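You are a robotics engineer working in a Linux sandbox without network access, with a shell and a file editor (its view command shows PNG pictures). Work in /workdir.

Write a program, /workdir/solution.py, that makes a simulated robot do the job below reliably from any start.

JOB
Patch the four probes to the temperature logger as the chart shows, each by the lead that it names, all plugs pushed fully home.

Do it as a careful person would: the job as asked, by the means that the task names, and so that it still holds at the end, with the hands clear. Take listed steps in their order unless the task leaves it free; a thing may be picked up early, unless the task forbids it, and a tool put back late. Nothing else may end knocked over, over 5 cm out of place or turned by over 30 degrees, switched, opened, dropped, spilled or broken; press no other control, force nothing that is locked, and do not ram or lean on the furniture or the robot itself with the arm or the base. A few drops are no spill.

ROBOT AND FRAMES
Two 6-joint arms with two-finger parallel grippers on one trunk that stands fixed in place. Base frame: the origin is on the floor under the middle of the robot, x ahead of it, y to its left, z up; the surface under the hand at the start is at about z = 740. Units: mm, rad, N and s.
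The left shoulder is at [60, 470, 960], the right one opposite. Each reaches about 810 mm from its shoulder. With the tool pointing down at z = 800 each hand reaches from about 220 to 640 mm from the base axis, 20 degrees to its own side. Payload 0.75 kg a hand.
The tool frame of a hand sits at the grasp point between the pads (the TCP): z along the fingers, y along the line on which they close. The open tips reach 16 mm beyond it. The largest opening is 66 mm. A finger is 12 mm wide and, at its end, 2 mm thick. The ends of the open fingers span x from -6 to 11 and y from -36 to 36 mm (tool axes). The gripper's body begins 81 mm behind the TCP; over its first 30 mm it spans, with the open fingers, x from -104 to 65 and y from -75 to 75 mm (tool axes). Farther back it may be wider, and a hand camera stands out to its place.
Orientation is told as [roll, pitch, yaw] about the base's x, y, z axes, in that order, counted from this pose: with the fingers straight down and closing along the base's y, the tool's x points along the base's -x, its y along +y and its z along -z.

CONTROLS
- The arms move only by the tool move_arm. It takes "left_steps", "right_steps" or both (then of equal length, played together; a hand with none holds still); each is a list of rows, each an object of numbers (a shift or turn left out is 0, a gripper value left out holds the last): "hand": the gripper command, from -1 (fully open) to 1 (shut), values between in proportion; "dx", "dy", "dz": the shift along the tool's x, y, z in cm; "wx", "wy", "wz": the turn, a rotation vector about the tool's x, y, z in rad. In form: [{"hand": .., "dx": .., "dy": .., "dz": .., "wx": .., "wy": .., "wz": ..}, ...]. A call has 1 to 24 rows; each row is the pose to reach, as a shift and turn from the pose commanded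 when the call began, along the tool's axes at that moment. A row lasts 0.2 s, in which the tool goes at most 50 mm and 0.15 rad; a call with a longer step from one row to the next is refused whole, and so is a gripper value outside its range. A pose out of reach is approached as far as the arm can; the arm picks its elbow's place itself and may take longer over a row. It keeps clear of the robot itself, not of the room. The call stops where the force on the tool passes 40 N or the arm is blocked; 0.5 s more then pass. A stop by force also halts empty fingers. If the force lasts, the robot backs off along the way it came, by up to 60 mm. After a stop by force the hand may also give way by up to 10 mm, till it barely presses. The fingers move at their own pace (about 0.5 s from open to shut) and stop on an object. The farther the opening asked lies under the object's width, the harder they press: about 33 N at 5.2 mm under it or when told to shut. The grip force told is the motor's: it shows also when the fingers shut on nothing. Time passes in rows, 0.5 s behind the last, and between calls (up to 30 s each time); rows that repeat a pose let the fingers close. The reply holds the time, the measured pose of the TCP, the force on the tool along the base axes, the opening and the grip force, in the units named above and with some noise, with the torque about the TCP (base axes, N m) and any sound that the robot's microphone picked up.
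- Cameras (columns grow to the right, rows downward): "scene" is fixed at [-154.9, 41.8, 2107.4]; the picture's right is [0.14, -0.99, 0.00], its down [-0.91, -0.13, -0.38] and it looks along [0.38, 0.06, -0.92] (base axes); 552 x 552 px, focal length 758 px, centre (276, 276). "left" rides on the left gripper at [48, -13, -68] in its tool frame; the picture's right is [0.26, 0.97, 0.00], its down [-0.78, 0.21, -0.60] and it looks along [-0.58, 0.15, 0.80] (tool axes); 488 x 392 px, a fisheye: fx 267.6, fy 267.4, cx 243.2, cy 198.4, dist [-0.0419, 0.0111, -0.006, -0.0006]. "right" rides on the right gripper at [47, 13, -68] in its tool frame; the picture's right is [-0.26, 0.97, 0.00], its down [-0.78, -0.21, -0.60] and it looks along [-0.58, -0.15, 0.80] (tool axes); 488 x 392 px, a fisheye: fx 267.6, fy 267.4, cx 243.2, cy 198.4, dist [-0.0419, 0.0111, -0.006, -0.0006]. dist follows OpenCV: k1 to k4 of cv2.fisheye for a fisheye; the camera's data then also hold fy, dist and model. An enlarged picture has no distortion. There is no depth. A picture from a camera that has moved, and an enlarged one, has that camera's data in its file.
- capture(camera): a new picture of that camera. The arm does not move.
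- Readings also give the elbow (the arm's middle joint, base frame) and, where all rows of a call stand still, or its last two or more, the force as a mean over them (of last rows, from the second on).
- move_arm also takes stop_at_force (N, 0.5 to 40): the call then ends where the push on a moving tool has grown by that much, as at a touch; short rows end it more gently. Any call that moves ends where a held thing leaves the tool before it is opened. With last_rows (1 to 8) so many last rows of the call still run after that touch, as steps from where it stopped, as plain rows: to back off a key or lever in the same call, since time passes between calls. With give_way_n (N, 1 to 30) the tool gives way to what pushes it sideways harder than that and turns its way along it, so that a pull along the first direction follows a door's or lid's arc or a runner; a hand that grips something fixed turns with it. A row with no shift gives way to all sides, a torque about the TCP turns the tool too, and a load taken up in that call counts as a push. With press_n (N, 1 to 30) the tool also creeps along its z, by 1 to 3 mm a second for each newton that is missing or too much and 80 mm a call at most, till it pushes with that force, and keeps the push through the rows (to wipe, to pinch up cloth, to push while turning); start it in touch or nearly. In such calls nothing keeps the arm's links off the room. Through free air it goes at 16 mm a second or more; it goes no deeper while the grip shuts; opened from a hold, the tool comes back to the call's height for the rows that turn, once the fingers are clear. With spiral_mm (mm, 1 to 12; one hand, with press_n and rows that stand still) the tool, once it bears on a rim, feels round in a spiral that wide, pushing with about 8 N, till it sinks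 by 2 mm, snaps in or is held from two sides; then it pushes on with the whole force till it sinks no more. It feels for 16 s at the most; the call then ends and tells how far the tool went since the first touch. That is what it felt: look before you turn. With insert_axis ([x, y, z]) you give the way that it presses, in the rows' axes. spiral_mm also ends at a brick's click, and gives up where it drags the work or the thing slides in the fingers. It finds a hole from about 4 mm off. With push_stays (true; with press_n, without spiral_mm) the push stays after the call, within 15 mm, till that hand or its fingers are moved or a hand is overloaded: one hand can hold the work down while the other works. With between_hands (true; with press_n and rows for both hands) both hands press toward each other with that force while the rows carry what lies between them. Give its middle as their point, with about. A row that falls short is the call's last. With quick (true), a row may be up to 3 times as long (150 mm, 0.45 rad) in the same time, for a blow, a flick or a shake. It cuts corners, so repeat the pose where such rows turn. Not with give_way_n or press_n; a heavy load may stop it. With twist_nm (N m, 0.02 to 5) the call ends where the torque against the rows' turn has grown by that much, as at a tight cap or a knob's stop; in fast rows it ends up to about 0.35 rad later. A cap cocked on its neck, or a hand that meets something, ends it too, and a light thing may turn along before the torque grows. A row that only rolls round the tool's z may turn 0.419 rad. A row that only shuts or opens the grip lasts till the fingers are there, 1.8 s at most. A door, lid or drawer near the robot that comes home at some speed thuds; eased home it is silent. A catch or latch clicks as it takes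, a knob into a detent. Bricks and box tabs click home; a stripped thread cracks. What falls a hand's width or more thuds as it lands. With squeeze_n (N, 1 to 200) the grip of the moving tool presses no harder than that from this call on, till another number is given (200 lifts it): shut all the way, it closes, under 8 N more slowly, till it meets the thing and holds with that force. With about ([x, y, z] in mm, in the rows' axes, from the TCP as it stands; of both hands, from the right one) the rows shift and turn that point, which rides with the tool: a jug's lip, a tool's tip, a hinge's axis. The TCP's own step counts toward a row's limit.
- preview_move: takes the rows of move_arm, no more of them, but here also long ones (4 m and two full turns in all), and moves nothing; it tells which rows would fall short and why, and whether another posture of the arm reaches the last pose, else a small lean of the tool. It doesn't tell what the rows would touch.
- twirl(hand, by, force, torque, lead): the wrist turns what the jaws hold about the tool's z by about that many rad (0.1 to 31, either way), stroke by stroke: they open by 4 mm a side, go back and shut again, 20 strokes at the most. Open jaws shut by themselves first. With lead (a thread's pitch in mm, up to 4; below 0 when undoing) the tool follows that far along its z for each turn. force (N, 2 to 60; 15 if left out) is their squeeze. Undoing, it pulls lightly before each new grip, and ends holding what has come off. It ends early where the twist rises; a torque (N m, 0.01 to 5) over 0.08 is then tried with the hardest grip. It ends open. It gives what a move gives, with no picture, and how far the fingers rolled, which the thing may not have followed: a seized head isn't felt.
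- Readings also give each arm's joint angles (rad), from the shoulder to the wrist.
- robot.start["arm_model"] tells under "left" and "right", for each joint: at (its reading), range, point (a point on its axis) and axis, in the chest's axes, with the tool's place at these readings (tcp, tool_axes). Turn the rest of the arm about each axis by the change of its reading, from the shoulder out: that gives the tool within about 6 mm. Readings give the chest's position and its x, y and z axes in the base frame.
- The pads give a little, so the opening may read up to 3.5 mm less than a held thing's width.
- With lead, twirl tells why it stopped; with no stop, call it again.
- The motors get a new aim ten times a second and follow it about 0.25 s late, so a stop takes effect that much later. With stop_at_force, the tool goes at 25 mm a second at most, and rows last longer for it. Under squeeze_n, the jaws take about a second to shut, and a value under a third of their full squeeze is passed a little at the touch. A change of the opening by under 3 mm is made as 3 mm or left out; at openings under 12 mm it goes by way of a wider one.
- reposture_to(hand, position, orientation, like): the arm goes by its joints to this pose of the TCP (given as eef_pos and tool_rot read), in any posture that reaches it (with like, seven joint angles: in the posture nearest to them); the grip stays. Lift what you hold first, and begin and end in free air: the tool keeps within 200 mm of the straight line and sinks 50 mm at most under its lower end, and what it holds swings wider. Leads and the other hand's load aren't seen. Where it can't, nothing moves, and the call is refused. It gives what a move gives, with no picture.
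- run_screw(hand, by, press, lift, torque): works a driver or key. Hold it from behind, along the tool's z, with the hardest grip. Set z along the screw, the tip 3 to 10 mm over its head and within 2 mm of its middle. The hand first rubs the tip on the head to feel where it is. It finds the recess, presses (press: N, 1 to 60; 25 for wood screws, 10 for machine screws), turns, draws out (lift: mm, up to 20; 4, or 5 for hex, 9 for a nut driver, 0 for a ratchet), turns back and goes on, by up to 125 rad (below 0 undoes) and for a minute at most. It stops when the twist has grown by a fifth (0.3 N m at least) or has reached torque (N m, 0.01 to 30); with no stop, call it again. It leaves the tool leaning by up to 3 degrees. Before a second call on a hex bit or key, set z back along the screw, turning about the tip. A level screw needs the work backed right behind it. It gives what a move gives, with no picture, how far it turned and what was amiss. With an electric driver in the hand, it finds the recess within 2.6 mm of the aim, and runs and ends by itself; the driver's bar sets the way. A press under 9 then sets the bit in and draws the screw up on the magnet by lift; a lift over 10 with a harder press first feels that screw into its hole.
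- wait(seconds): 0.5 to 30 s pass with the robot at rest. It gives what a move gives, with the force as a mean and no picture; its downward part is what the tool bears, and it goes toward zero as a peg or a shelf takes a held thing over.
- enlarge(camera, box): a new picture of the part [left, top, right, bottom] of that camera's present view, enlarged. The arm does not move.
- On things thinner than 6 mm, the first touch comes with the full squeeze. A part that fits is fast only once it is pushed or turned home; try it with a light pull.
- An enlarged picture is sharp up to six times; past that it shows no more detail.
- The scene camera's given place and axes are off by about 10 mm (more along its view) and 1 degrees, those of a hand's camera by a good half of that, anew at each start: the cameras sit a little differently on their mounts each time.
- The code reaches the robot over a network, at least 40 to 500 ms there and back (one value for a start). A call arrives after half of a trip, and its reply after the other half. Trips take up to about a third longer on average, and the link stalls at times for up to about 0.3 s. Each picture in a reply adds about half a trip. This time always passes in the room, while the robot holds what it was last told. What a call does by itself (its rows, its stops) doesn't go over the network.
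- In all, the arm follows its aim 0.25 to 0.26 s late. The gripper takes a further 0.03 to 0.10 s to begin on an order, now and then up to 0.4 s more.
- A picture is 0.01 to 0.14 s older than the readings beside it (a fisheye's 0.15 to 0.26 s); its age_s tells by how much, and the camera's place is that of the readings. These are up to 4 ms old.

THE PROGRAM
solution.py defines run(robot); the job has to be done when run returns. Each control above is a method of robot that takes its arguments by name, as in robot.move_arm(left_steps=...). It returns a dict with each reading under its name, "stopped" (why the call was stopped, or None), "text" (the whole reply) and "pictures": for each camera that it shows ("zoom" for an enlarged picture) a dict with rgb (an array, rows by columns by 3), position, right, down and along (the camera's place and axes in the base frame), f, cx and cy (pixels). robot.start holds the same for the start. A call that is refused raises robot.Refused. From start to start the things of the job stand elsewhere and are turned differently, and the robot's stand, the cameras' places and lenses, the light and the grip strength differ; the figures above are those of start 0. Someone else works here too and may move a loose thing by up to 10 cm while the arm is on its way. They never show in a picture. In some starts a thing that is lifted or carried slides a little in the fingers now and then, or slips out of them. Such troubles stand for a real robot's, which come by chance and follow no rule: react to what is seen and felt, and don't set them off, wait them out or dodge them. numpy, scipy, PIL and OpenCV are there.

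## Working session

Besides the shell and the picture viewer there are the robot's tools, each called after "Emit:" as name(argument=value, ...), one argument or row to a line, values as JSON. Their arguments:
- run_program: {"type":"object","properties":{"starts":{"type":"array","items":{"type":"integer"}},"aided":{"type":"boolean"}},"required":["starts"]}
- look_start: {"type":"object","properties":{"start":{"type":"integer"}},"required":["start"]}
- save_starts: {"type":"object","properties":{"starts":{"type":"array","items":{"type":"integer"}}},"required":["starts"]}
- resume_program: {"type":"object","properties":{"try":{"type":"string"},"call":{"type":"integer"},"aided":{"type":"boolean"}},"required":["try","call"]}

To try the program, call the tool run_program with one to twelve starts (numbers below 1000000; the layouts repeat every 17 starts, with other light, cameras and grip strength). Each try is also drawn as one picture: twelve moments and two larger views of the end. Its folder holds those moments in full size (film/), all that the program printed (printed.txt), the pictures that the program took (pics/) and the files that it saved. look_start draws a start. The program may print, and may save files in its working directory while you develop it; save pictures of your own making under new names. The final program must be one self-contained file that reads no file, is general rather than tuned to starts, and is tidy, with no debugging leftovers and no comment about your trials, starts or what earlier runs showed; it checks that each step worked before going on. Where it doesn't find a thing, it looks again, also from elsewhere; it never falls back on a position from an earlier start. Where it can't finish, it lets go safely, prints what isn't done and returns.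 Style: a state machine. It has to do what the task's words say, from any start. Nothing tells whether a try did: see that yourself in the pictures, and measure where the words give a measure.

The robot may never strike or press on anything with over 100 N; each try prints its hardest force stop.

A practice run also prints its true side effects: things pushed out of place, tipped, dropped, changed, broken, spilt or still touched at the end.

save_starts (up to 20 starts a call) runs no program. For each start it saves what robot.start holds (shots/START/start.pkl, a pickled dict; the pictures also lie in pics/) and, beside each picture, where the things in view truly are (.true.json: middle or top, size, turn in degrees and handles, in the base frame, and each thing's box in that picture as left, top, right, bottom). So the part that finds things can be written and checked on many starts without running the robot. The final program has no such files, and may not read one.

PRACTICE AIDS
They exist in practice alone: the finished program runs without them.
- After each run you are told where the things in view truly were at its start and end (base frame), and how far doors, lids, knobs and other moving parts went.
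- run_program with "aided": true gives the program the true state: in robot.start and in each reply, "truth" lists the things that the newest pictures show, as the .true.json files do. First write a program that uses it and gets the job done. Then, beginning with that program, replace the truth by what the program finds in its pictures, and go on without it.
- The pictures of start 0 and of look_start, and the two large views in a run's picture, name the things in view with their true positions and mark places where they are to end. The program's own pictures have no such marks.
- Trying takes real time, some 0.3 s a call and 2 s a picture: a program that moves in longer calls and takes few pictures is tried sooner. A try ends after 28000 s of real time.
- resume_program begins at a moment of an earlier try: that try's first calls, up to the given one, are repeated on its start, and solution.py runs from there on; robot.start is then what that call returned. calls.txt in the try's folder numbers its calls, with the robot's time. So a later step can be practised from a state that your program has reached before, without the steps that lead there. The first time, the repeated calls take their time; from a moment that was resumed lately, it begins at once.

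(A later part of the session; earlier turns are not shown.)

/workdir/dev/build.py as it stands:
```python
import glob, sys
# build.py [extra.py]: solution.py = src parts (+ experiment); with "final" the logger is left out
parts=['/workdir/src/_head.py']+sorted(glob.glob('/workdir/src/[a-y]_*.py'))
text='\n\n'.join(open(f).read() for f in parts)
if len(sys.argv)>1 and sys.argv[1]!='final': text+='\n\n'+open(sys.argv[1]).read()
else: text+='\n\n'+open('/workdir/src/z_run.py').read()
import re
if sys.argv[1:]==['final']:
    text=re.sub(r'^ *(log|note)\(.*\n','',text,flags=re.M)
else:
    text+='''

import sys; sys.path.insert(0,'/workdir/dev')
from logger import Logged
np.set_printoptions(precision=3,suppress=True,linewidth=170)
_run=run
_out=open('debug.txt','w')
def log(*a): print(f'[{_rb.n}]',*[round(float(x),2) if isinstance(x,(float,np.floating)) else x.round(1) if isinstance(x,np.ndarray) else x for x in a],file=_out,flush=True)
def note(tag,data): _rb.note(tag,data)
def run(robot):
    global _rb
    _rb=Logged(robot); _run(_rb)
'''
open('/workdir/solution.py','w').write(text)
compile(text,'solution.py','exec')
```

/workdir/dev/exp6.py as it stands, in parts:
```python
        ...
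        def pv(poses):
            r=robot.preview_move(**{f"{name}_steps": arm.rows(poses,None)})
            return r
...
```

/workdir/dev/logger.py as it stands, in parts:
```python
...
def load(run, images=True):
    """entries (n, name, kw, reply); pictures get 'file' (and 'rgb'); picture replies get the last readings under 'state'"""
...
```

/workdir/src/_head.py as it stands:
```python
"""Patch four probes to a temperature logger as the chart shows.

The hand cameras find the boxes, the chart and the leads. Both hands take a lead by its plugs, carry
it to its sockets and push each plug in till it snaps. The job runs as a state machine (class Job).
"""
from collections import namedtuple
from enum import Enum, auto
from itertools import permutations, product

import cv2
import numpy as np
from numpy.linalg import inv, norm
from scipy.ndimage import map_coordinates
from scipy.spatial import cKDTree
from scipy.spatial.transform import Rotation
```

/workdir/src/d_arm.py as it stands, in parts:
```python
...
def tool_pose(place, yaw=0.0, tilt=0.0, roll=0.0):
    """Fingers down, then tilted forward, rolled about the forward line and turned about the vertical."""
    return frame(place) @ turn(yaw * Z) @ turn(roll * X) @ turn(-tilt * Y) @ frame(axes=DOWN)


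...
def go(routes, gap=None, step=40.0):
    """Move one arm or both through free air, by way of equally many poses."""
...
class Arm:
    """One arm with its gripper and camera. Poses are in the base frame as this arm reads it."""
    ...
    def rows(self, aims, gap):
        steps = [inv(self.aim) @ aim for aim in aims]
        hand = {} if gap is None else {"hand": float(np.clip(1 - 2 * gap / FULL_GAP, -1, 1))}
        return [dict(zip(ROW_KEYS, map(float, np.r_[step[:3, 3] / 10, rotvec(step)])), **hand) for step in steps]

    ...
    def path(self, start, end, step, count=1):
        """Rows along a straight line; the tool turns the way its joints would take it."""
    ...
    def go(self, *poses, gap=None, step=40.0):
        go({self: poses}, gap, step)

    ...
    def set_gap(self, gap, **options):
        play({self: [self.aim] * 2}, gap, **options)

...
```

```bash
cd /workdir && python3 - <<'EOF'
import pickle,re
for name,y,z,yaw,tilt,roll,t in pickle.load(open('runs/014_start3/pv.pkl','rb')):
    m=re.search(r'row ([\d, ]+) \(row (\d): (.*?); short by ([\d.]+) mm',t)
    print(name[0],y,z,yaw,tilt,roll,'|',(m.group(1),m.group(3)[:18].replace('the arm would meet','BODY'),40+float(m.group(4))) if m else t[:80])
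EOF
```

```text
l -100 756 0 0.35 0 | ('1, 2', 'joint 2 at its end', 53.0)
l -100 756 0.8 0.35 0 | ('1, 2', 'BODY', 190.0)
l -100 756 1.57 0.35 0 | ('1, 2', 'BODY', 237.0)
l -100 756 1.57 0.1 0 | ('1, 2', 'BODY', 186.0)
l -100 756 1.57 0.35 0.3 | ('1, 2', 'BODY', 271.0)
l -100 756 1.57 0.35 -0.3 | ('1, 2', 'joint 2 at its end', 129.0)
l -100 756 -1.57 0.35 0 | ('2', 'BODY', 250.0)
l 0 756 0 0.35 0 | ('2', 'BODY', 264.0)
l 0 756 0.8 0.35 0 | ('2', 'BODY', 258.0)
l 0 756 1.57 0.35 0 | ('1, 2', 'joint 2 at its end', 49.0)
l 0 756 1.57 0.1 0 | ('2', 'BODY', 247.0)
l 0 756 1.57 0.35 0.3 | ('1, 2', 'joint 2 at its end', 88.0)
l 0 756 1.57 0.35 -0.3 | ('2', 'BODY', 273.0)
l 0 756 -1.57 0.35 0 | ('2', 'BODY', 250.0)
l 100 756 0 0.35 0 | ('2', 'BODY', 263.0)
l 100 756 0.8 0.35 0 | ('2', 'BODY', 257.0)
l 100 756 1.57 0.35 0 | ('2', 'BODY', 250.0)
l 100 756 1.57 0.1 0 | ('2', 'BODY', 250.0)
l 100 756 1.57 0.35 0.3 | ('2', 'BODY', 220.0)
l 100 756 1.57 0.35 -0.3 | ('2', 'joint 6 at its end', 282.0)
l 100 756 -1.57 0.35 0 | ('2', 'BODY', 250.0)
l 200 756 0 0.35 0 | ('2', 'BODY', 263.0)
l 200 756 0.8 0.35 0 | ('2', 'BODY', 257.0)
l 200 756 1.57 0.35 0 | ('2', 'BODY', 250.0)
l 200 756 1.57 0.1 0 | ('2', 'BODY', 250.0)
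l 200 756 1.57 0.35 0.3 | ('2', 'BODY', 220.0)
l 200 756 1.57 0.35 -0.3 | ('2', 'joint 6 at its end', 314.0)
l 200 756 -1.57 0.35 0 | ('2', 'BODY', 250.0)
l 250 756 0 0.35 0 | ('2', 'BODY', 263.0)
l 250 756 0.8 0.35 0 | ('2', 'BODY', 259.0)
l 250 756 1.57 0.35 0 | ('2', 'BODY', 250.0)
l 250 756 1.57 0.1 0 | ('2', 'BODY', 250.0)
l 250 756 1.57 0.35 0.3 | ('2', 'BODY', 220.0)
l 250 756 1.57 0.35 -0.3 | ('2', 'joint 6 at its end', 326.0)
l 250 756 -1.57 0.35 0 | ('2', 'BODY', 250.0)
l 300 756 0 0.35 0 | ('2', 'BODY', 263.0)
l 300 756 0.8 0.35 0 | ('2', 'BODY', 259.0)
l 300 756 1.57 0.35 0 | ('2', 'BODY', 250.0)
l 300 756 1.57 0.1 0 | ('2', 'BODY', 250.0)
l 300 756 1.57 0.35 0.3 | ('2', 'BODY', 220.0)
l 300 756 1.57 0.35 -0.3 | ('2', 'joint 6 at its end', 331.0)
l 300 756 -1.57 0.35 0 | ('2', 'BODY', 250.0)
l 400 756 0 0.35 0 | ('2', 'BODY', 264.0)
l 400 756 0.8 0.35 0 | ('2', 'BODY', 259.0)
l 400 756 1.57 0.35 0 | ('2', 'BODY', 250.0)
l 400 756 1.57 0.1 0 | ('2', 'BODY', 250.0)
l 400 756 1.57 0.35 0.3 | ('2', 'BODY', 220.0)
l 400 756 1.57 0.35 -0.3 | ('1, 2', 'joint 6 at its end', 51.0)
l 400 756 -1.57 0.35 0 | ('2', 'BODY', 250.0)
l 500 756 0 0.35 0 | ('1, 2', "the arm can't take", 71.0)
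l 500 756 0.8 0.35 0 | ('2', 'BODY', 259.0)
l 500 756 1.57 0.35 0 | ('2', 'BODY', 250.0)
l 500 756 1.57 0.1 0 | ('2', 'BODY', 250.0)
l 500 756 1.57 0.35 0.3 | ('2', 'BODY', 220.0)
l 500 756 1.57 0.35 -0.3 | ('1, 2', 'joint 6 at its end', 58.0)
l 500 756 -1.57 0.35 0 | ('2', 'BODY', 250.0)
l -100 860 0 0.35 0 | ('1, 2', 'BODY', 160.0)
l -100 860 1.57 0.35 0 | ('1, 2', 'BODY', 219.0)
l 0 860 0 0.35 0 | every row is in reach
l 0 860 1.57 0.35 0 | ('1, 2', 'BODY', 107.0)
l 100 860 0 0.35 0 | every row is in reach
l 100 860 1.57 0.35 0 | ('2', 'joint 6 at its end', 99.0)
l 200 860 0 0.35 0 | every row is in reach
l 200 860 1.57 0.35 0 | ('2', 'joint 6 at its end', 91.0)
l 250 860 0 0.35 0 | every row is in reach
l 250 860 1.57 0.35 0 | ('2', 'joint 6 at its end', 90.0)
l 300 860 0 0.35 0 | every row is in reach
l 300 860 1.57 0.35 0 | ('2', 'joint 6 at its end', 86.0)
l 400 860 0 0.35 0 | ('2', 'BODY', 197.0)
l 400 860 1.57 0.35 0 | ('2', 'BODY', 198.0)
l 500 860 0 0.35 0 | ('2', 'BODY', 231.0)
l 500 860 1.57 0.35 0 | ('2', 'BODY', 215.0)
l -100 1000 0 0.35 0 | ('1, 2', 'the arm is stretch', 115.0)
l -100 1000 1.57 0.35 0 | ('1, 2', 'joint 5 at its end', 191.0)
l 0 1000 0 0.35 0 | every row is in reach
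l 0 1000 1.57 0.35 0 | ('1, 2', 'joint 5 at its end', 89.0)
l 100 1000 0 0.35 0 | every row is in reach
l 100 1000 1.57 0.35 0 | ('2', 'joint 6 at its end', 96.0)
l 200 1000 0 0.35 0 | every row is in reach
l 200 1000 1.57 0.35 0 | ('2', 'joint 6 at its end', 90.0)
l 250 1000 0 0.35 0 | every row is in reach
l 250 1000 1.57 0.35 0 | ('2', 'joint 6 at its end', 86.0)
l 300 1000 0 0.35 0 | every row is in reach
l 300 1000 1.57 0.35 0 | ('2', 'joint 6 at its end', 83.0)
l 400 1000 0 0.35 0 | every row is in reach
l 400 1000 1.57 0.35 0 | ('2', 'joint 6 at its end', 74.0)
l 500 1000 0 0.35 0 | ('2', 'BODY', 132.0)
l 500 1000 1.57 0.35 0 | ('2', 'BODY', 127.0)
r 0 756 0 0.35 0 | ('2', 'BODY', 265.0)
r 0 756 0.8 0.35 0 | ('2', 'BODY', 257.0)
r 0 756 1.57 0.35 0 | ('1, 2', 'joint 2 at its end', 47.0)
r 0 756 1.57 0.1 0 | ('2', 'BODY', 234.0)
r 0 756 1.57 0.35 0.3 | ('1, 2', 'joint 2 at its end', 92.0)
r 0 756 1.57 0.35 -0.3 | ('2', 'BODY', 273.0)
r 0 756 -1.57 0.35 0 | ('2', 'BODY', 250.0)
r 200 756 0 0.35 0 | ('2', 'BODY', 263.0)
r 200 756 0.8 0.35 0 | ('2', 'BODY', 259.0)
r 200 756 1.57 0.35 0 | ('2', 'BODY', 250.0)
r 200 756 1.57 0.1 0 | ('2', 'BODY', 250.0)
r 200 756 1.57 0.35 0.3 | ('2', 'BODY', 220.0)
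r 200 756 1.57 0.35 -0.3 | ('2', 'joint 6 at its end', 315.0)
r 200 756 -1.57 0.35 0 | ('2', 'BODY', 250.0)
r 300 756 0 0.35 0 | ('2', 'BODY', 264.0)
r 300 756 0.8 0.35 0 | ('2', 'BODY', 259.0)
r 300 756 1.57 0.35 0 | ('2', 'BODY', 250.0)
r 300 756 1.57 0.1 0 | ('2', 'BODY', 250.0)
r 300 756 1.57 0.35 0.3 | ('2', 'BODY', 220.0)
r 300 756 1.57 0.35 -0.3 | ('2', 'joint 6 at its end', 331.0)
r 300 756 -1.57 0.35 0 | ('2', 'BODY', 250.0)
r 0 860 0 0.35 0 | every row is in reach
r 0 860 1.57 0.35 0 | ('1, 2', 'joint 2 at its end', 45.0)
r 200 860 0 0.35 0 | every row is in reach
r 200 860 1.57 0.35 0 | ('2', 'joint 6 at its end', 91.0)
r 300 860 0 0.35 0 | every row is in reach
r 300 860 1.57 0.35 0 | ('2', 'joint 6 at its end', 86.0)
r 0 1000 0 0.35 0 | every row is in reach
r 0 1000 1.57 0.35 0 | ('1, 2', 'joint 5 at its end', 73.0)
r 200 1000 0 0.35 0 | every row is in reach
r 200 1000 1.57 0.35 0 | ('2', 'joint 6 at its end', 90.0)
r 300 1000 0 0.35 0 | every row is in reach
r 300 1000 1.57 0.35 0 | ('2', 'joint 6 at its end', 83.0)
```

```bash
cd /workdir && cat > dev/exp6.py <<'EOF'
def run(robot):
    import re, pickle
    out=[]
    arm=Arm(robot,"left")
    arm.go(tool_pose([340,260,950],0.6,0.3))
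    def pv(poses): return robot.preview_move(left_steps=arm.rows(poses,None))
    for gap in (66,25):
        arm.set_gap(gap)
        for z in (756,776,796,816,836):
            for yaw,tilt,roll in ((0,0.35,0),(0,0,0),(0,-0.3,0),(0.8,0.35,0),(1.3,0.35,0),(1.57,0.35,0),(1.57,0.35,0.2),(1.57,0.35,0.4),(1.57,0.35,0.6),(1.9,0.35,0.4),(-1.57,0.35,0),(-1.57,0.35,-0.4)):
                r=pv([tool_pose([x,250,z],yaw,tilt,roll) for x in (330,100)])
                out.append((gap,250,z,yaw,tilt,roll,r['text']))
    for y in (350,400,450,500,560,620):
        for z in (756,800,860,940,1020):
            for yaw,tilt,roll in ((0,0.35,0),(1.57,0.35,0),(1.57,0.35,0.4)):
                r=pv([tool_pose([350,y,900],yaw,tilt,roll)]+[tool_pose([x,y,z],yaw,tilt,roll) for x in (330,100)])
                out.append((gap,y,z,yaw,tilt,roll,r['text']))
    pickle.dump(out,open('pv.pkl','wb'))
EOF
python3 dev/build.py dev/exp6.py
```

```text
(no output)
```

Emit:
run_program(
  starts=[3],
  aided=true,
)

```text
start 3: the program ran to its end; ended at 91 s after 213 calls; force stops 0; side effects: none; picture: runs/015_start3/film.png
truly, at the start (base frame, mm): yellow lead middle [344.0, -22.0, 743.0]; yellow plug middle [349.0, 248.0, 747.0], turned -31.0 degrees; yellow plug middle [339.0, -291.0, 747.0], turned -38.0 degrees; red lead middle [302.0, 128.0, 743.0]; red plug middle [344.0, 395.0, 747.0], turned 19.0 degrees; red plug middle [260.0, -138.0, 747.0], turned -99.0 degrees; blue lead middle [406.0, 62.0, 743.0]; blue plug middle [391.0, 331.0, 747.0], turned -23.0 degrees; blue plug middle [422.0, -207.0, 747.0], turned -113.0 degrees; green lead middle [251.0, -11.0, 743.0]; green plug middle [226.0, 258.0, 747.0], turned -159.0 degrees; green plug middle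 [276.0, -279.0, 747.0], turned 25.0 degrees
truly, at the end (base frame, mm): yellow lead middle [344.0, -22.0, 743.0]; yellow plug middle [349.0, 248.0, 747.0], turned -31.0 degrees; yellow plug middle [339.0, -291.0, 747.0], turned -38.0 degrees; red lead middle [302.0, 128.0, 743.0]; red plug middle [344.0, 395.0, 747.0], turned 19.0 degrees; red plug middle [260.0, -138.0, 747.0], turned -99.0 degrees; blue lead middle [406.0, 62.0, 743.0]; blue plug middle [391.0, 331.0, 747.0], turned -23.0 degrees; blue plug middle [422.0, -207.0, 747.0], turned -113.0 degrees; green lead middle [251.0, -11.0, 743.0]; green plug middle [226.0, 258.0, 747.0], turned -159.0 degrees; green plug middle [276.0, -279.0, 747.0], turned 25.0 degrees; patch chart middle [729.0, 61.0, 903.0], turned -87.0 degrees
```

```bash
cd /workdir && python3 - <<'EOF'
import pickle,re,collections
T=collections.defaultdict(list)
for gap,y,z,yaw,tilt,roll,t in pickle.load(open('runs/015_start3/pv.pkl','rb')):
    m=re.search(r'row ([\d, ]+) \(row (\d): (.*?); short by ([\d.]+) mm',t)
    T[(gap,y,yaw,tilt,roll)].append(f"{z}:"+((('B' if 'body' in m.group(3) else m.group(3)[:7].replace('joint ','j'))+('!' if ',' in m.group(1) else '')+' %d'%(100+float(m.group(4)))) if m else 'ok'))
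for k,v in T.items(): print(k,' | '.join(v))
EOF
```

```text
(66, 250, 0, 0.35, 0) 756:B 265 | 776:B 265 | 796:B 216 | 816:B 198 | 836:B 185
(66, 250, 0, 0, 0) 756:B 234 | 776:B 203 | 796:B 194 | 816:B 189 | 836:B 186
(66, 250, 0, -0.3, 0) 756:B 187 | 776:B 187 | 796:B 189 | 816:B 189 | 836:B 189
(66, 250, 0.8, 0.35, 0) 756:B 258 | 776:B 247 | 796:B 245 | 816:B 228 | 836:B 212
(66, 250, 1.3, 0.35, 0) 756:B 259 | 776:B 244 | 796:B 242 | 816:B 230 | 836:B 217
(66, 250, 1.57, 0.35, 0) 756:B 250 | 776:B 235 | 796:B 233 | 816:B 226 | 836:B 215
(66, 250, 1.57, 0.35, 0.2) 756:B 231 | 776:B 225 | 796:B 225 | 816:B 219 | 836:B 213
(66, 250, 1.57, 0.35, 0.4) 756:B 216 | 776:B 216 | 796:B 216 | 816:B 215 | 836:B 212
(66, 250, 1.57, 0.35, 0.6) 756:B 212 | 776:B 214 | 796:B 214 | 816:B 215 | 836:B 158
(66, 250, 1.9, 0.35, 0.4) 756:B 212 | 776:B 214 | 796:B 214 | 816:B 214 | 836:B 208
(66, 250, -1.57, 0.35, 0) 756:B 253 | 776:B 237 | 796:B 235 | 816:B 228 | 836:B 216
(66, 250, -1.57, 0.35, -0.4) 756:B 219 | 776:B 219 | 796:B 218 | 816:B 216 | 836:B 153
(25, 250, 0, 0.35, 0) 756:B 265 | 776:B 265 | 796:B 216 | 816:B 198 | 836:B 185
(25, 250, 0, 0, 0) 756:B 234 | 776:B 203 | 796:B 194 | 816:B 189 | 836:B 186
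(25, 250, 0, -0.3, 0) 756:B 187 | 776:B 187 | 796:B 189 | 816:B 189 | 836:B 189
(25, 250, 0.8, 0.35, 0) 756:B 258 | 776:B 233 | 796:B 232 | 816:B 212 | 836:B 196
(25, 250, 1.3, 0.35, 0) 756:B 259 | 776:B 225 | 796:B 223 | 816:B 210 | 836:B 198
(25, 250, 1.57, 0.35, 0) 756:B 250 | 776:B 215 | 796:B 213 | 816:B 205 | 836:B 195
(25, 250, 1.57, 0.35, 0.2) 756:B 231 | 776:B 205 | 796:B 205 | 816:B 201 | 836:B 195
(25, 250, 1.57, 0.35, 0.4) 756:B 198 | 776:B 198 | 796:B 198 | 816:B 196 | 836:B 196
(25, 250, 1.57, 0.35, 0.6) 756:B 194 | 776:B 196 | 796:B 198 | 816:B 198 | 836:B 198
(25, 250, 1.9, 0.35, 0.4) 756:B 195 | 776:B 195 | 796:B 195 | 816:B 196 | 836:B 196
(25, 250, -1.57, 0.35, 0) 756:B 253 | 776:B 216 | 796:B 215 | 816:B 206 | 836:B 196
(25, 250, -1.57, 0.35, -0.4) 756:B 199 | 776:B 201 | 796:B 201 | 816:B 198 | 836:B 198
(25, 350, 0, 0.35, 0) 756:B 264 | 800:B 215 | 860:B 153 | 940:ok | 1020:ok
(25, 350, 1.57, 0.35, 0) 756:B 250 | 800:B 212 | 860:ok | 940:ok | 1020:ok
(25, 350, 1.57, 0.35, 0.4) 756:B 198 | 800:B 198 | 860:ok | 940:ok | 1020:ok
(25, 400, 0, 0.35, 0) 756:B 264 | 800:B 225 | 860:B 197 | 940:B 140 | 1020:ok
(25, 400, 1.57, 0.35, 0) 756:B 250 | 800:B 212 | 860:B 178 | 940:ok | 1020:ok
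(25, 400, 1.57, 0.35, 0.4) 756:B 198 | 800:B 198 | 860:B 175 | 940:ok | 1020:ok
(25, 450, 0, 0.35, 0) 756:the arm! 129 | 800:B 255 | 860:B 224 | 940:B 153 | 1020:the arm 130
(25, 450, 1.57, 0.35, 0) 756:B 250 | 800:B 239 | 860:B 192 | 940:B 142 | 1020:ok
(25, 450, 1.57, 0.35, 0.4) 756:B 206 | 800:B 198 | 860:B 188 | 940:B 140 | 1020:ok
(25, 500, 0, 0.35, 0) 756:the arm! 130 | 800:B 257 | 860:B 231 | 940:B 149 | 1020:B 119
(25, 500, 1.57, 0.35, 0) 756:B 250 | 800:B 242 | 860:B 199 | 940:B 148 | 1020:ok
(25, 500, 1.57, 0.35, 0.4) 756:B 209 | 800:B 202 | 860:B 189 | 940:B 145 | 1020:ok
(25, 560, 0, 0.35, 0) 756:B 264 | 800:B 242 | 860:B 199 | 940:B 110 | 1020:ok
(25, 560, 1.57, 0.35, 0) 756:B 250 | 800:B 241 | 860:B 196 | 940:B 116 | 1020:ok
(25, 560, 1.57, 0.35, 0.4) 756:B 208 | 800:B 203 | 860:B 175 | 940:B 106 | 1020:ok
(25, 620, 0, 0.35, 0) 756:B 263 | 800:B 214 | 860:ok | 940:ok | 1020:ok
(25, 620, 1.57, 0.35, 0) 756:B 249 | 800:B 212 | 860:B 113 | 940:ok | 1020:ok
(25, 620, 1.57, 0.35, 0.4) 756:B 198 | 800:B 198 | 860:B 106 | 940:ok | 1020:ok
```

```bash
cd /workdir && ls shots | tr '\n' ' '; python3 - <<'EOF'
import json,glob,numpy as np
for k in range(17):
    fs=glob.glob(f'/workdir/shots/{k}/**/*.true.json',recursive=True)
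    seen={}
    for f in fs:
        d=json.load(open(f))
        if k==0 and 'scene' in f: print(str(d)[:600])
        items=d if isinstance(d,list) else d.get('things',d)
        for it in items:
            if 'plug' in it.get('name',''): seen[(it['name'][0],tuple(np.round(it['middle'][:2]).astype(int).tolist()))]=1
    print(k,sorted(seen,key=lambda s:s[1][0]))
EOF
```

```text
0 1 10 11 12 13 14 15 16 2 3 4 5 6 7 8 9 {'time_s': 0.0, 'things': [{'name': 'yellow lead', 'centre': [466.0, 97.0, 744.0], 'corners': [[450.0, 344.0, 747.0], [478.0, -150.0, 747.0], [478.0, -150.0, 747.0], [450.0, 344.0, 747.0]], 'top_z': 747.0, 'box': [164, 240, 409, 265]}, {'name': 'yellow plug', 'centre': [449.0, 367.0, 747.0], 'size': [14.0, 14.0, 50.0], 'yaw': -80.0, 'tilt': 90, 'foot_top_z': [740.0, 754.0], 'box': [139, 235, 164, 245]}, {'name': 'yellow plug', 'centre': [476.0, -172.0, 747.0], 'size': [14.0, 14.0, 50.0], 'yaw': 49.0, 'tilt': 90, 'foot_top_z': [740.0, 754.0]}, {'name': 'red lead', 'centre': [267.0, 88.0, 743.0]Traceback (most recent call last):
  File "<stdin>", line 10, in <module>
KeyError: 'middle'
```

```bash
cd /workdir && python3 - <<'EOF'
import json,glob,numpy as np
for k in range(17):
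    fs=glob.glob(f'/workdir/shots/{k}/**/*.true.json',recursive=True)
    seen={}
    for f in fs:
        for it in json.load(open(f))['things']:
            if 'plug' in it.get('name',''): seen[(it['name'][0],)+tuple(np.round(it['centre'][:2]).astype(int).tolist())]=1
    print(k,' '.join(f'{a}({x},{y})' for a,x,y in sorted(seen,key=lambda s:s[1])))
EOF
```

```text
0 r(263,357) r(272,-182) g(321,-30) g(396,504) b(432,-250) y(449,367) b(475,284) y(476,-172)
1 r(226,-340) r(275,197) g(292,446) y(311,-246) b(320,308) b(384,-223) g(385,-86) y(412,276)
2 r(227,252) r(293,-283) b(331,-296) g(331,419) y(370,-110) y(405,416) g(419,-114) b(458,226)
3 g(226,258) r(260,-138) g(276,-279) y(339,-291) r(344,395) y(349,248) b(391,331) b(422,-207)
4 g(278,-242) r(281,-331) g(297,297) r(328,206) b(404,358) b(417,-182) y(448,291) y(454,-249)
5 r(252,442) r(285,-97) y(342,432) g(353,322) b(388,-151) b(418,380) g(418,-211) y(468,-92)
6 g(267,-245) g(272,295) r(309,-84) b(371,347) b(377,-192) r(413,446) y(498,-84) y(527,454)
7 r(327,-323) y(347,-230) y(358,308) g(394,-285) r(396,205) g(429,254) b(500,299) b(501,-240)
8 r(222,-308) r(227,232) g(275,211) g(325,-326) b(367,246) y(397,-167) y(399,367) b(403,-293)
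9 g(290,276) g(344,-261) y(370,-364) r(375,154) r(419,-366) b(435,259) b(464,-280) y(480,149)
10 g(219,190) g(247,-349) y(264,-119) b(272,248) r(331,185) r(355,-348) b(372,-282) y(392,398)
11 r(209,-179) r(212,360) b(251,-315) g(326,-122) g(381,414) b(383,209) y(395,-37) y(404,502)
12 g(348,-122) r(365,233) r(383,-304) y(407,341) y(418,-197) b(455,-165) g(458,406) b(531,369)
13 r(351,410) r(364,-129) b(397,-221) y(433,-10) b(438,317) g(439,-152) g(480,386) y(566,514)
14 r(224,-376) r(252,162) g(262,328) g(303,-210) y(353,-212) y(369,328) b(442,239) b(452,-301)
15 r(296,146) g(309,240) g(353,-277) y(362,384) r(383,-385) y(440,-150) b(451,238) b(469,-301)
16 r(232,308) g(287,362) g(289,-178) r(361,-207) b(439,235) y(460,377) b(460,-298) y(471,-153)
```

```bash
cd /workdir && grep -E "held|at \[|gap|grip" runs/013_start3/debug.txt | cut -c1-130 | awk 'NR<=75'
```

```text
[52] grip [ 0.5  0.  -4.1] [ -0.    0.  -20.1] 25.0 0.0 92.74
[58] at [ 1.4  0.2 -2. ] [-0.2 -2.5  8.5]
[59] at [ 1.3  0.2 -1.9] [-0.6 -1.7 11.1]
[60] gap 13.3
[63] grip [ 0.5  0.  -0.1] [ -0.   17.2 -20.1] 27.07 1.98 61.06
[69] at [-0.9 -2.8 -3.6] [-10.7  -7.2  10.8]
[70] at [-0.7 -2.2 -3.5] [-11.2  -3.7  20. ]
[71] gap 15.6
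[73] held [-3.4  0.5 14.1] [-3.   3.  20.5] 0.46 1.0
[74] held [-2.3 -0.3 17.8] [-3.2 -0.8 18.3] 0.54 1.0
[76] held [-2.9  0.4 13.6] [-2.5  3.1 17.9] 0.61 1.0
[78] held [-3.   0.5 13.8] [-2.7  3.  17.6] 0.82 1.0
[80] held [-3.   0.5 13.9] [-2.7  3.  17.5] 0.71 1.0
[82] held [-3.   0.4 13.7] [-2.6  3.1 17.8] 0.78 1.0
[84] held [-2.9  0.4 13.7] [-2.6  3.1 17.7] 0.71 1.0
[86] held [-2.9  0.4 13.6] [-2.5  3.1 17.8] 0.77 1.0
[88] held [-2.9  0.4 13.7] [-2.6  3.1 17.7] 0.67 1.0
[97] held [-2.8  0.5 13.9] [-2.4  2.9 20.2] 0.76 0.99
[102] held [-2.6 -0.5 18.1] [-3.6 -1.  17.9] 0.5 1.0
[104] held [-2.  -0.2 17.2] [-2.8 -0.3 18.6] 0.61 1.0
[106] held [-2.2 -0.3 17.4] [-3.  -0.5 18.3] 0.68 1.0
[108] held [-2.1 -0.2 17.4] [-2.9 -0.5 18.6] 0.67 1.0
[110] held [-2.1 -0.2 17.3] [-2.8 -0.4 18.6] 0.72 1.0
[117] held [-2.  -0.2 17.2] [-2.7 -0.4 17.7] 0.73 0.89
[129] grip [ 0.5  0.  -4.1] [ -0.    0.  -20.1] 25.0 0.0 136.23
[135] at [ 1.6 -0.4 -2. ] [-0.1 -1.8  5.8]
[136] at [ 1.5 -0.6 -2. ] [ 1.  -4.   6.5]
[137] gap 13.3
[140] grip [ 0.5  0.  -4.1] [ -0.    0.  -20.1] 25.0 0.0 175.38
[146] at [ 2.1 -0.6 -3.2] [-1.6  2.1  4.9]
[147] at [ 2.1 -0.6 -3.1] [-3.5 -0.5 10. ]
[148] gap 12.9
[150] held [-3.8  0.5 14.2] [-3.4  3.  20. ] 0.61 1.0
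[151] held [-5.8 -0.4 14. ] [-5.4  3.6 18.1] 0.53 1.0
[153] held [-3.8  0.5 14.2] [-3.4  3.  20.1] 0.72 1.0
[155] held [-3.8  0.5 14.3] [-3.5  2.9 20.1] 0.76 1.0
[157] held [-3.8  0.5 14.3] [-3.5  2.9 20.1] 0.71 1.0
[159] held [-3.9  0.5 14.3] [-3.5  2.9 20.1] 0.76 1.0
[161] held [-3.8  0.5 14.3] [-3.5  2.9 20. ] 0.72 1.0
[172] held [-3.4  0.6 14.4] [-2.9  2.8 23.6] 0.77 1.0
[177] held [-5.8 -0.5 14.2] [-5.5  3.5 18.1] 0.48 1.0
[179] held [-6.4 -0.9 15. ] [-6.3  2.9 17.7] 0.64 1.0
[181] held [-5.7 -0.7 14. ] [-5.2  3.7 18.3] 0.65 1.0
[183] held [-5.8 -0.7 14. ] [-5.3  3.7 18.1] 0.72 0.99
[185] held [-5.8 -0.7 13.9] [-5.3  3.8 18. ] 0.75 0.97
[192] held [-5.6 -0.7 14.1] [-5.2  3.6 18.9] 0.7 1.0
[204] grip [ 0.5  0.  -4.1] [ -0.    0.  -20.1] 25.0 0.0 149.54
[210] at [ 0.4  1.1 -1.7] [-4.2  0.4  5.8]
[211] at [ 0.4  0.7 -1.7] [-6.1 -0.5 12.6]
[212] gap 12.9
[215] grip [ 0.5  0.  -4.1] [ -0.    0.  -20.1] 20.0 0.75 220.0
[221] at [ 0.4 -0.2 -1.7] [0.7 1.8 3.3]
[222] at [ 0.3 -0.1 -1.6] [-3.1 -6.5  5. ]
[223] gap 13.3
[225] held [-2.8  0.6 14.3] [-2.6  2.6 19.8] 0.53 1.0
[226] held [-2.9 -0.4 14. ] [-2.6  2.8 17.1] 0.54 1.0
[228] held [-2.7  0.5 14. ] [-2.3  2.8 20.2] 0.62 1.0
[230] held [-2.8  0.5 14.2] [-2.4  2.7 20. ] 0.68 1.0
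[232] held [-2.7  0.5 14.1] [-2.4  2.7 20.1] 0.62 1.0
[234] held [-2.7  0.5 14.1] [-2.4  2.7 20.1] 0.65 1.0
[243] held [-2.6  0.6 14.4] [-2.2  2.5 22.5] 0.66 1.0
[248] held [-2.8 -0.4 13.9] [-2.5  2.9 17. ] 0.48 1.0
[250] held [-3.  -0.6 14.2] [-2.8  2.6 16.6] 0.61 1.0
[252] held [-2.8 -0.4 13.9] [-2.5  2.9 17.1] 0.57 1.0
[254] held [-2.7 -0.3 13.7] [-2.3  3.  17.4] 0.6 1.0
[256] held [-2.7 -0.3 13.8] [-2.4  2.9 17.4] 0.6 1.0
[263] held [-2.5 -0.3 13.8] [-2.2  2.9 16.8] 0.62 0.99
[275] grip [ 0.5  0.  -4.1] [ -0.    0.  -20.1] 25.0 0.0 260.88
[281] at [ -4.7   5.1 -27.1] [ 0.6 -1.4  1.8]
[282] at [ -4.7   5.1 -27. ] [ 0.8 -1.5  1.6]
[283] gap 0.0
[294] grip [ 0.5  0.  -4.1] [ -0.    0.  -20.1] 25.0 0.33 262.88
[300] at [-17.9  18.2 -70.4] [ 0.3 -2.6  0.5]
[301] at [-17.8  18.2 -70.3] [ 0.3 -2.4  0.6]
[302] gap 0.0
```

```bash
cd /workdir && grep -E "press|PUSH|seated" runs/013_start3/debug.txt | cut -c1-130; python3 - <<'EOF'
import sys; sys.path.insert(0,'/workdir/dev')
from logger import load
log=load('013',False)
last={}
for n,name,kw,r in log:
    if name!='note' and r.get('truth'):
        t=r['truth']
        for it in (t if isinstance(t,list) else t.get('things',[])):
            if 'plug' in it['name']: last[(it['name'],it['centre'][1]>100)]=(n,it['centre'],it.get('yaw'),it.get('tilt'))
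for k,v in sorted(last.items(),key=lambda kv:-kv[1][1][1]): print(k,v)
EOF
```

```text
[88] PUSH the blue plug for socket 3 of the probe box
[89] press 3 1 [3.3 1.4 1.1] [-6.7  3.2  1.5] None None
[90] press 6.31 3 [ 4.7  0.5 -0.8] [-8.8  3.   1.3] None None
[91] press 7.71 6 [ 5.6  0.9 -0.8] [-12.6   4.4  -0.2] None None
[92] press 8.6 10 [ 7.5  0.9 -0.8] [-15.3   4.7   0.2] None None
[93] press 10.0 14 [ 8.3  0.8 -0.8] [-20.7   4.5  -2.5] None None
[94] press 10.0 18 [ 9.   1.  -0.7] [-22.9   4.6  -2.6] None None
[95] press 10.0 22 [12.7  1.2 -0.6] [-22.4   1.8  -5.7] snap None
[96] press 12.69 0 [12.3  0.7 -0.8] [-0.3 -0.3 -0.5] None None
[100] seated 10.28
[110] PUSH the blue plug for socket 4 of the logger
[111] press 3 1 [ 1.9  0.  -0.5] [-7.8 -5.9  2.4] None None
[112] press 4.94 3 [ 3.2  0.1 -0.4] [-7.9 -3.6  4.6] None None
[113] press 6.24 6 [ 4.2  0.2 -0.4] [-13.8  -6.4   4. ] None None
[114] press 7.2 10 [ 6.   0.2 -0.5] [-16.8  -6.6   2.8] None None
[115] press 8.96 14 [10.9  0.3 -0.5] [-18.5  -4.3  -0.4] snap None
[116] press 10.9 0 [10.7  0.2 -0.4] [1.6 1.5 3.2] None None
[120] seated 9.49
[161] PUSH the yellow plug for socket 1 of the probe box
[162] press 3 1 [4.3 0.7 0. ] [-3.6  1.4  2.1] None None
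[163] press 7.31 3 [ 5.3  0.3 -1.2] [-10.4   2.5   0.7] None None
[164] press 8.29 6 [ 7.   0.3 -0.8] [-9.4  1.5  1.1] None None
[165] press 9.97 10 [ 7.9  0.3 -1. ] [-17.2   3.5  -0.5] None None
[166] press 10.0 14 [ 8.3  0.5 -1. ] [-23.    3.5  -0.2] None None
[167] press 10.0 18 [ 8.7  0.6 -1.2] [-22.5   1.4  -1.9] None None
[168] press 10.0 22 [ 9.   0.6 -1.2] [-26.4   1.   -2. ] None None
[169] press 10.0 26 [ 9.3  0.6 -1.1] [-30.2   1.8  -3.6] None None
[170] press 10.0 30 [11.1  0.7 -0.4] [-31.1   0.6  -8.1] None None
[171] press 11.09 0 [11.8  0.2 -0.6] [ 1.7 -0.9  2.6] None None
[175] seated 8.86
[185] PUSH the yellow plug for socket 3 of the logger
[186] press 3 1 [ 2.5 -0.2  0.1] [-7.3 -6.4  1.9] None None
[187] press 5.48 3 [ 3.7 -0.3 -0.1] [-8.9 -4.8  2.3] None None
[188] press 6.75 6 [ 6.1 -0.4 -0. ] [-8.3 -2.1  0.3] None None
[189] press 9.07 10 [ 7.   0.2 -0.3] [-18.2  -7.8   1.9] None None
[190] press 10.0 14 [10.6 -0.1 -0.1] [-16.7  -4.8  -0.8] snap None
[191] press 10.58 0 [11.5 -0.3  0.3] [1.  0.6 0.3] None None
[195] seated 9.88
[234] PUSH the red plug for socket 2 of the probe box
[235] press 3 1 [3.9 1.3 0.8] [-6.2  2.2  1.5] None None
[236] press 6.86 3 [ 5.2  0.8 -0.8] [-5.4  0.6  0.3] None None
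[237] press 8.21 6 [ 7.   0.7 -0.9] [-12.2   3.8   1.2] None None
[238] press 10.0 10 [ 8.5  1.  -0.9] [-15.5   2.2   1.5] None None
[239] press 10.0 14 [ 8.9  1.1 -0.8] [-17.9   1.3  -0.3] None None
[240] press 10.0 18 [ 9.1  1.2 -0.8] [-22.2   2.3  -1.1] None None
[241] press 10.0 22 [12.8  1.4 -0.7] [-22.    1.1  -5.6] snap None
[242] press 12.82 0 [12.8  1.1 -0.7] [ 0.3  0.  -0.4] None None
[246] seated 10.48
[256] PUSH the red plug for socket 1 of the logger
[257] press 3 1 [1.7 0.4 0.1] [-11.4 -13.5   2.3] None None
[258] press 4.73 3 [3.5 0.4 0.2] [-13.4 -13.7   3. ] None None
[259] press 6.54 6 [ 5.3  0.3 -0. ] [-16.2 -12.7   3. ] None None
[260] press 8.27 10 [6.7 0.4 0.1] [-12.7  -3.5   3.9] None None
[261] press 9.66 14 [11.3  0.6 -0.1] [-13.7   0.7   1.5] snap None
[262] press 11.31 0 [11.   0.5 -0. ] [-7.1 -8.9  0.7] None None
[266] seated 9.62
[460] PUSH the green plug for socket 2 of the logger
[461] press 3 1 [ 1.7 -2.5 -1.3] [-8.9 -8.6  1.4] None None
[462] press 4.74 3 [ 2.6 -0.3 -0.2] [-10.8  -7.3   0.9] None None
[463] press 5.55 6 [ 4.2 -0.1 -0.2] [-9.2 -1.6  1.4] None None
[464] press 7.21 10 [ 5.3 -0.4 -0.5] [-13.7  -4.   -1.1] None None
[465] press 8.35 14 [ 6.8  0.  -0.2] [-12.2   5.1   1.2] None None
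[466] press 9.77 18 [ 7.3  0.1 -0.2] [-24.9  -5.2  -1.8] None None
[467] press 10.0 22 [10.8 -0.3  0.5] [-2.7 -4.6 -1. ] snap stopped in row 6 (right hand): the arm was blocked; the commanded pose 
[471] seated 9.66
('yellow plug', True) (488, [466.0, 309.0, 786.0], -154.0, 88)
('green plug', True) (488, [225.0, 285.0, 747.0], -80.0, 90)
('red plug', True) (488, [467.0, 253.0, 786.0], 174.0, 88)
('blue plug', True) (488, [467.0, 197.0, 786.0], 141.0, 88)
('red plug', False) (488, [468.0, 19.0, 785.0], -79.0, 89)
('green plug', False) (488, [468.0, -37.0, 785.0], 41.0, 89)
('yellow plug', False) (488, [467.0, -93.0, 786.0], -67.0, 88)
('blue plug', False) (488, [468.0, -149.0, 785.0], 88.0, 90)
```

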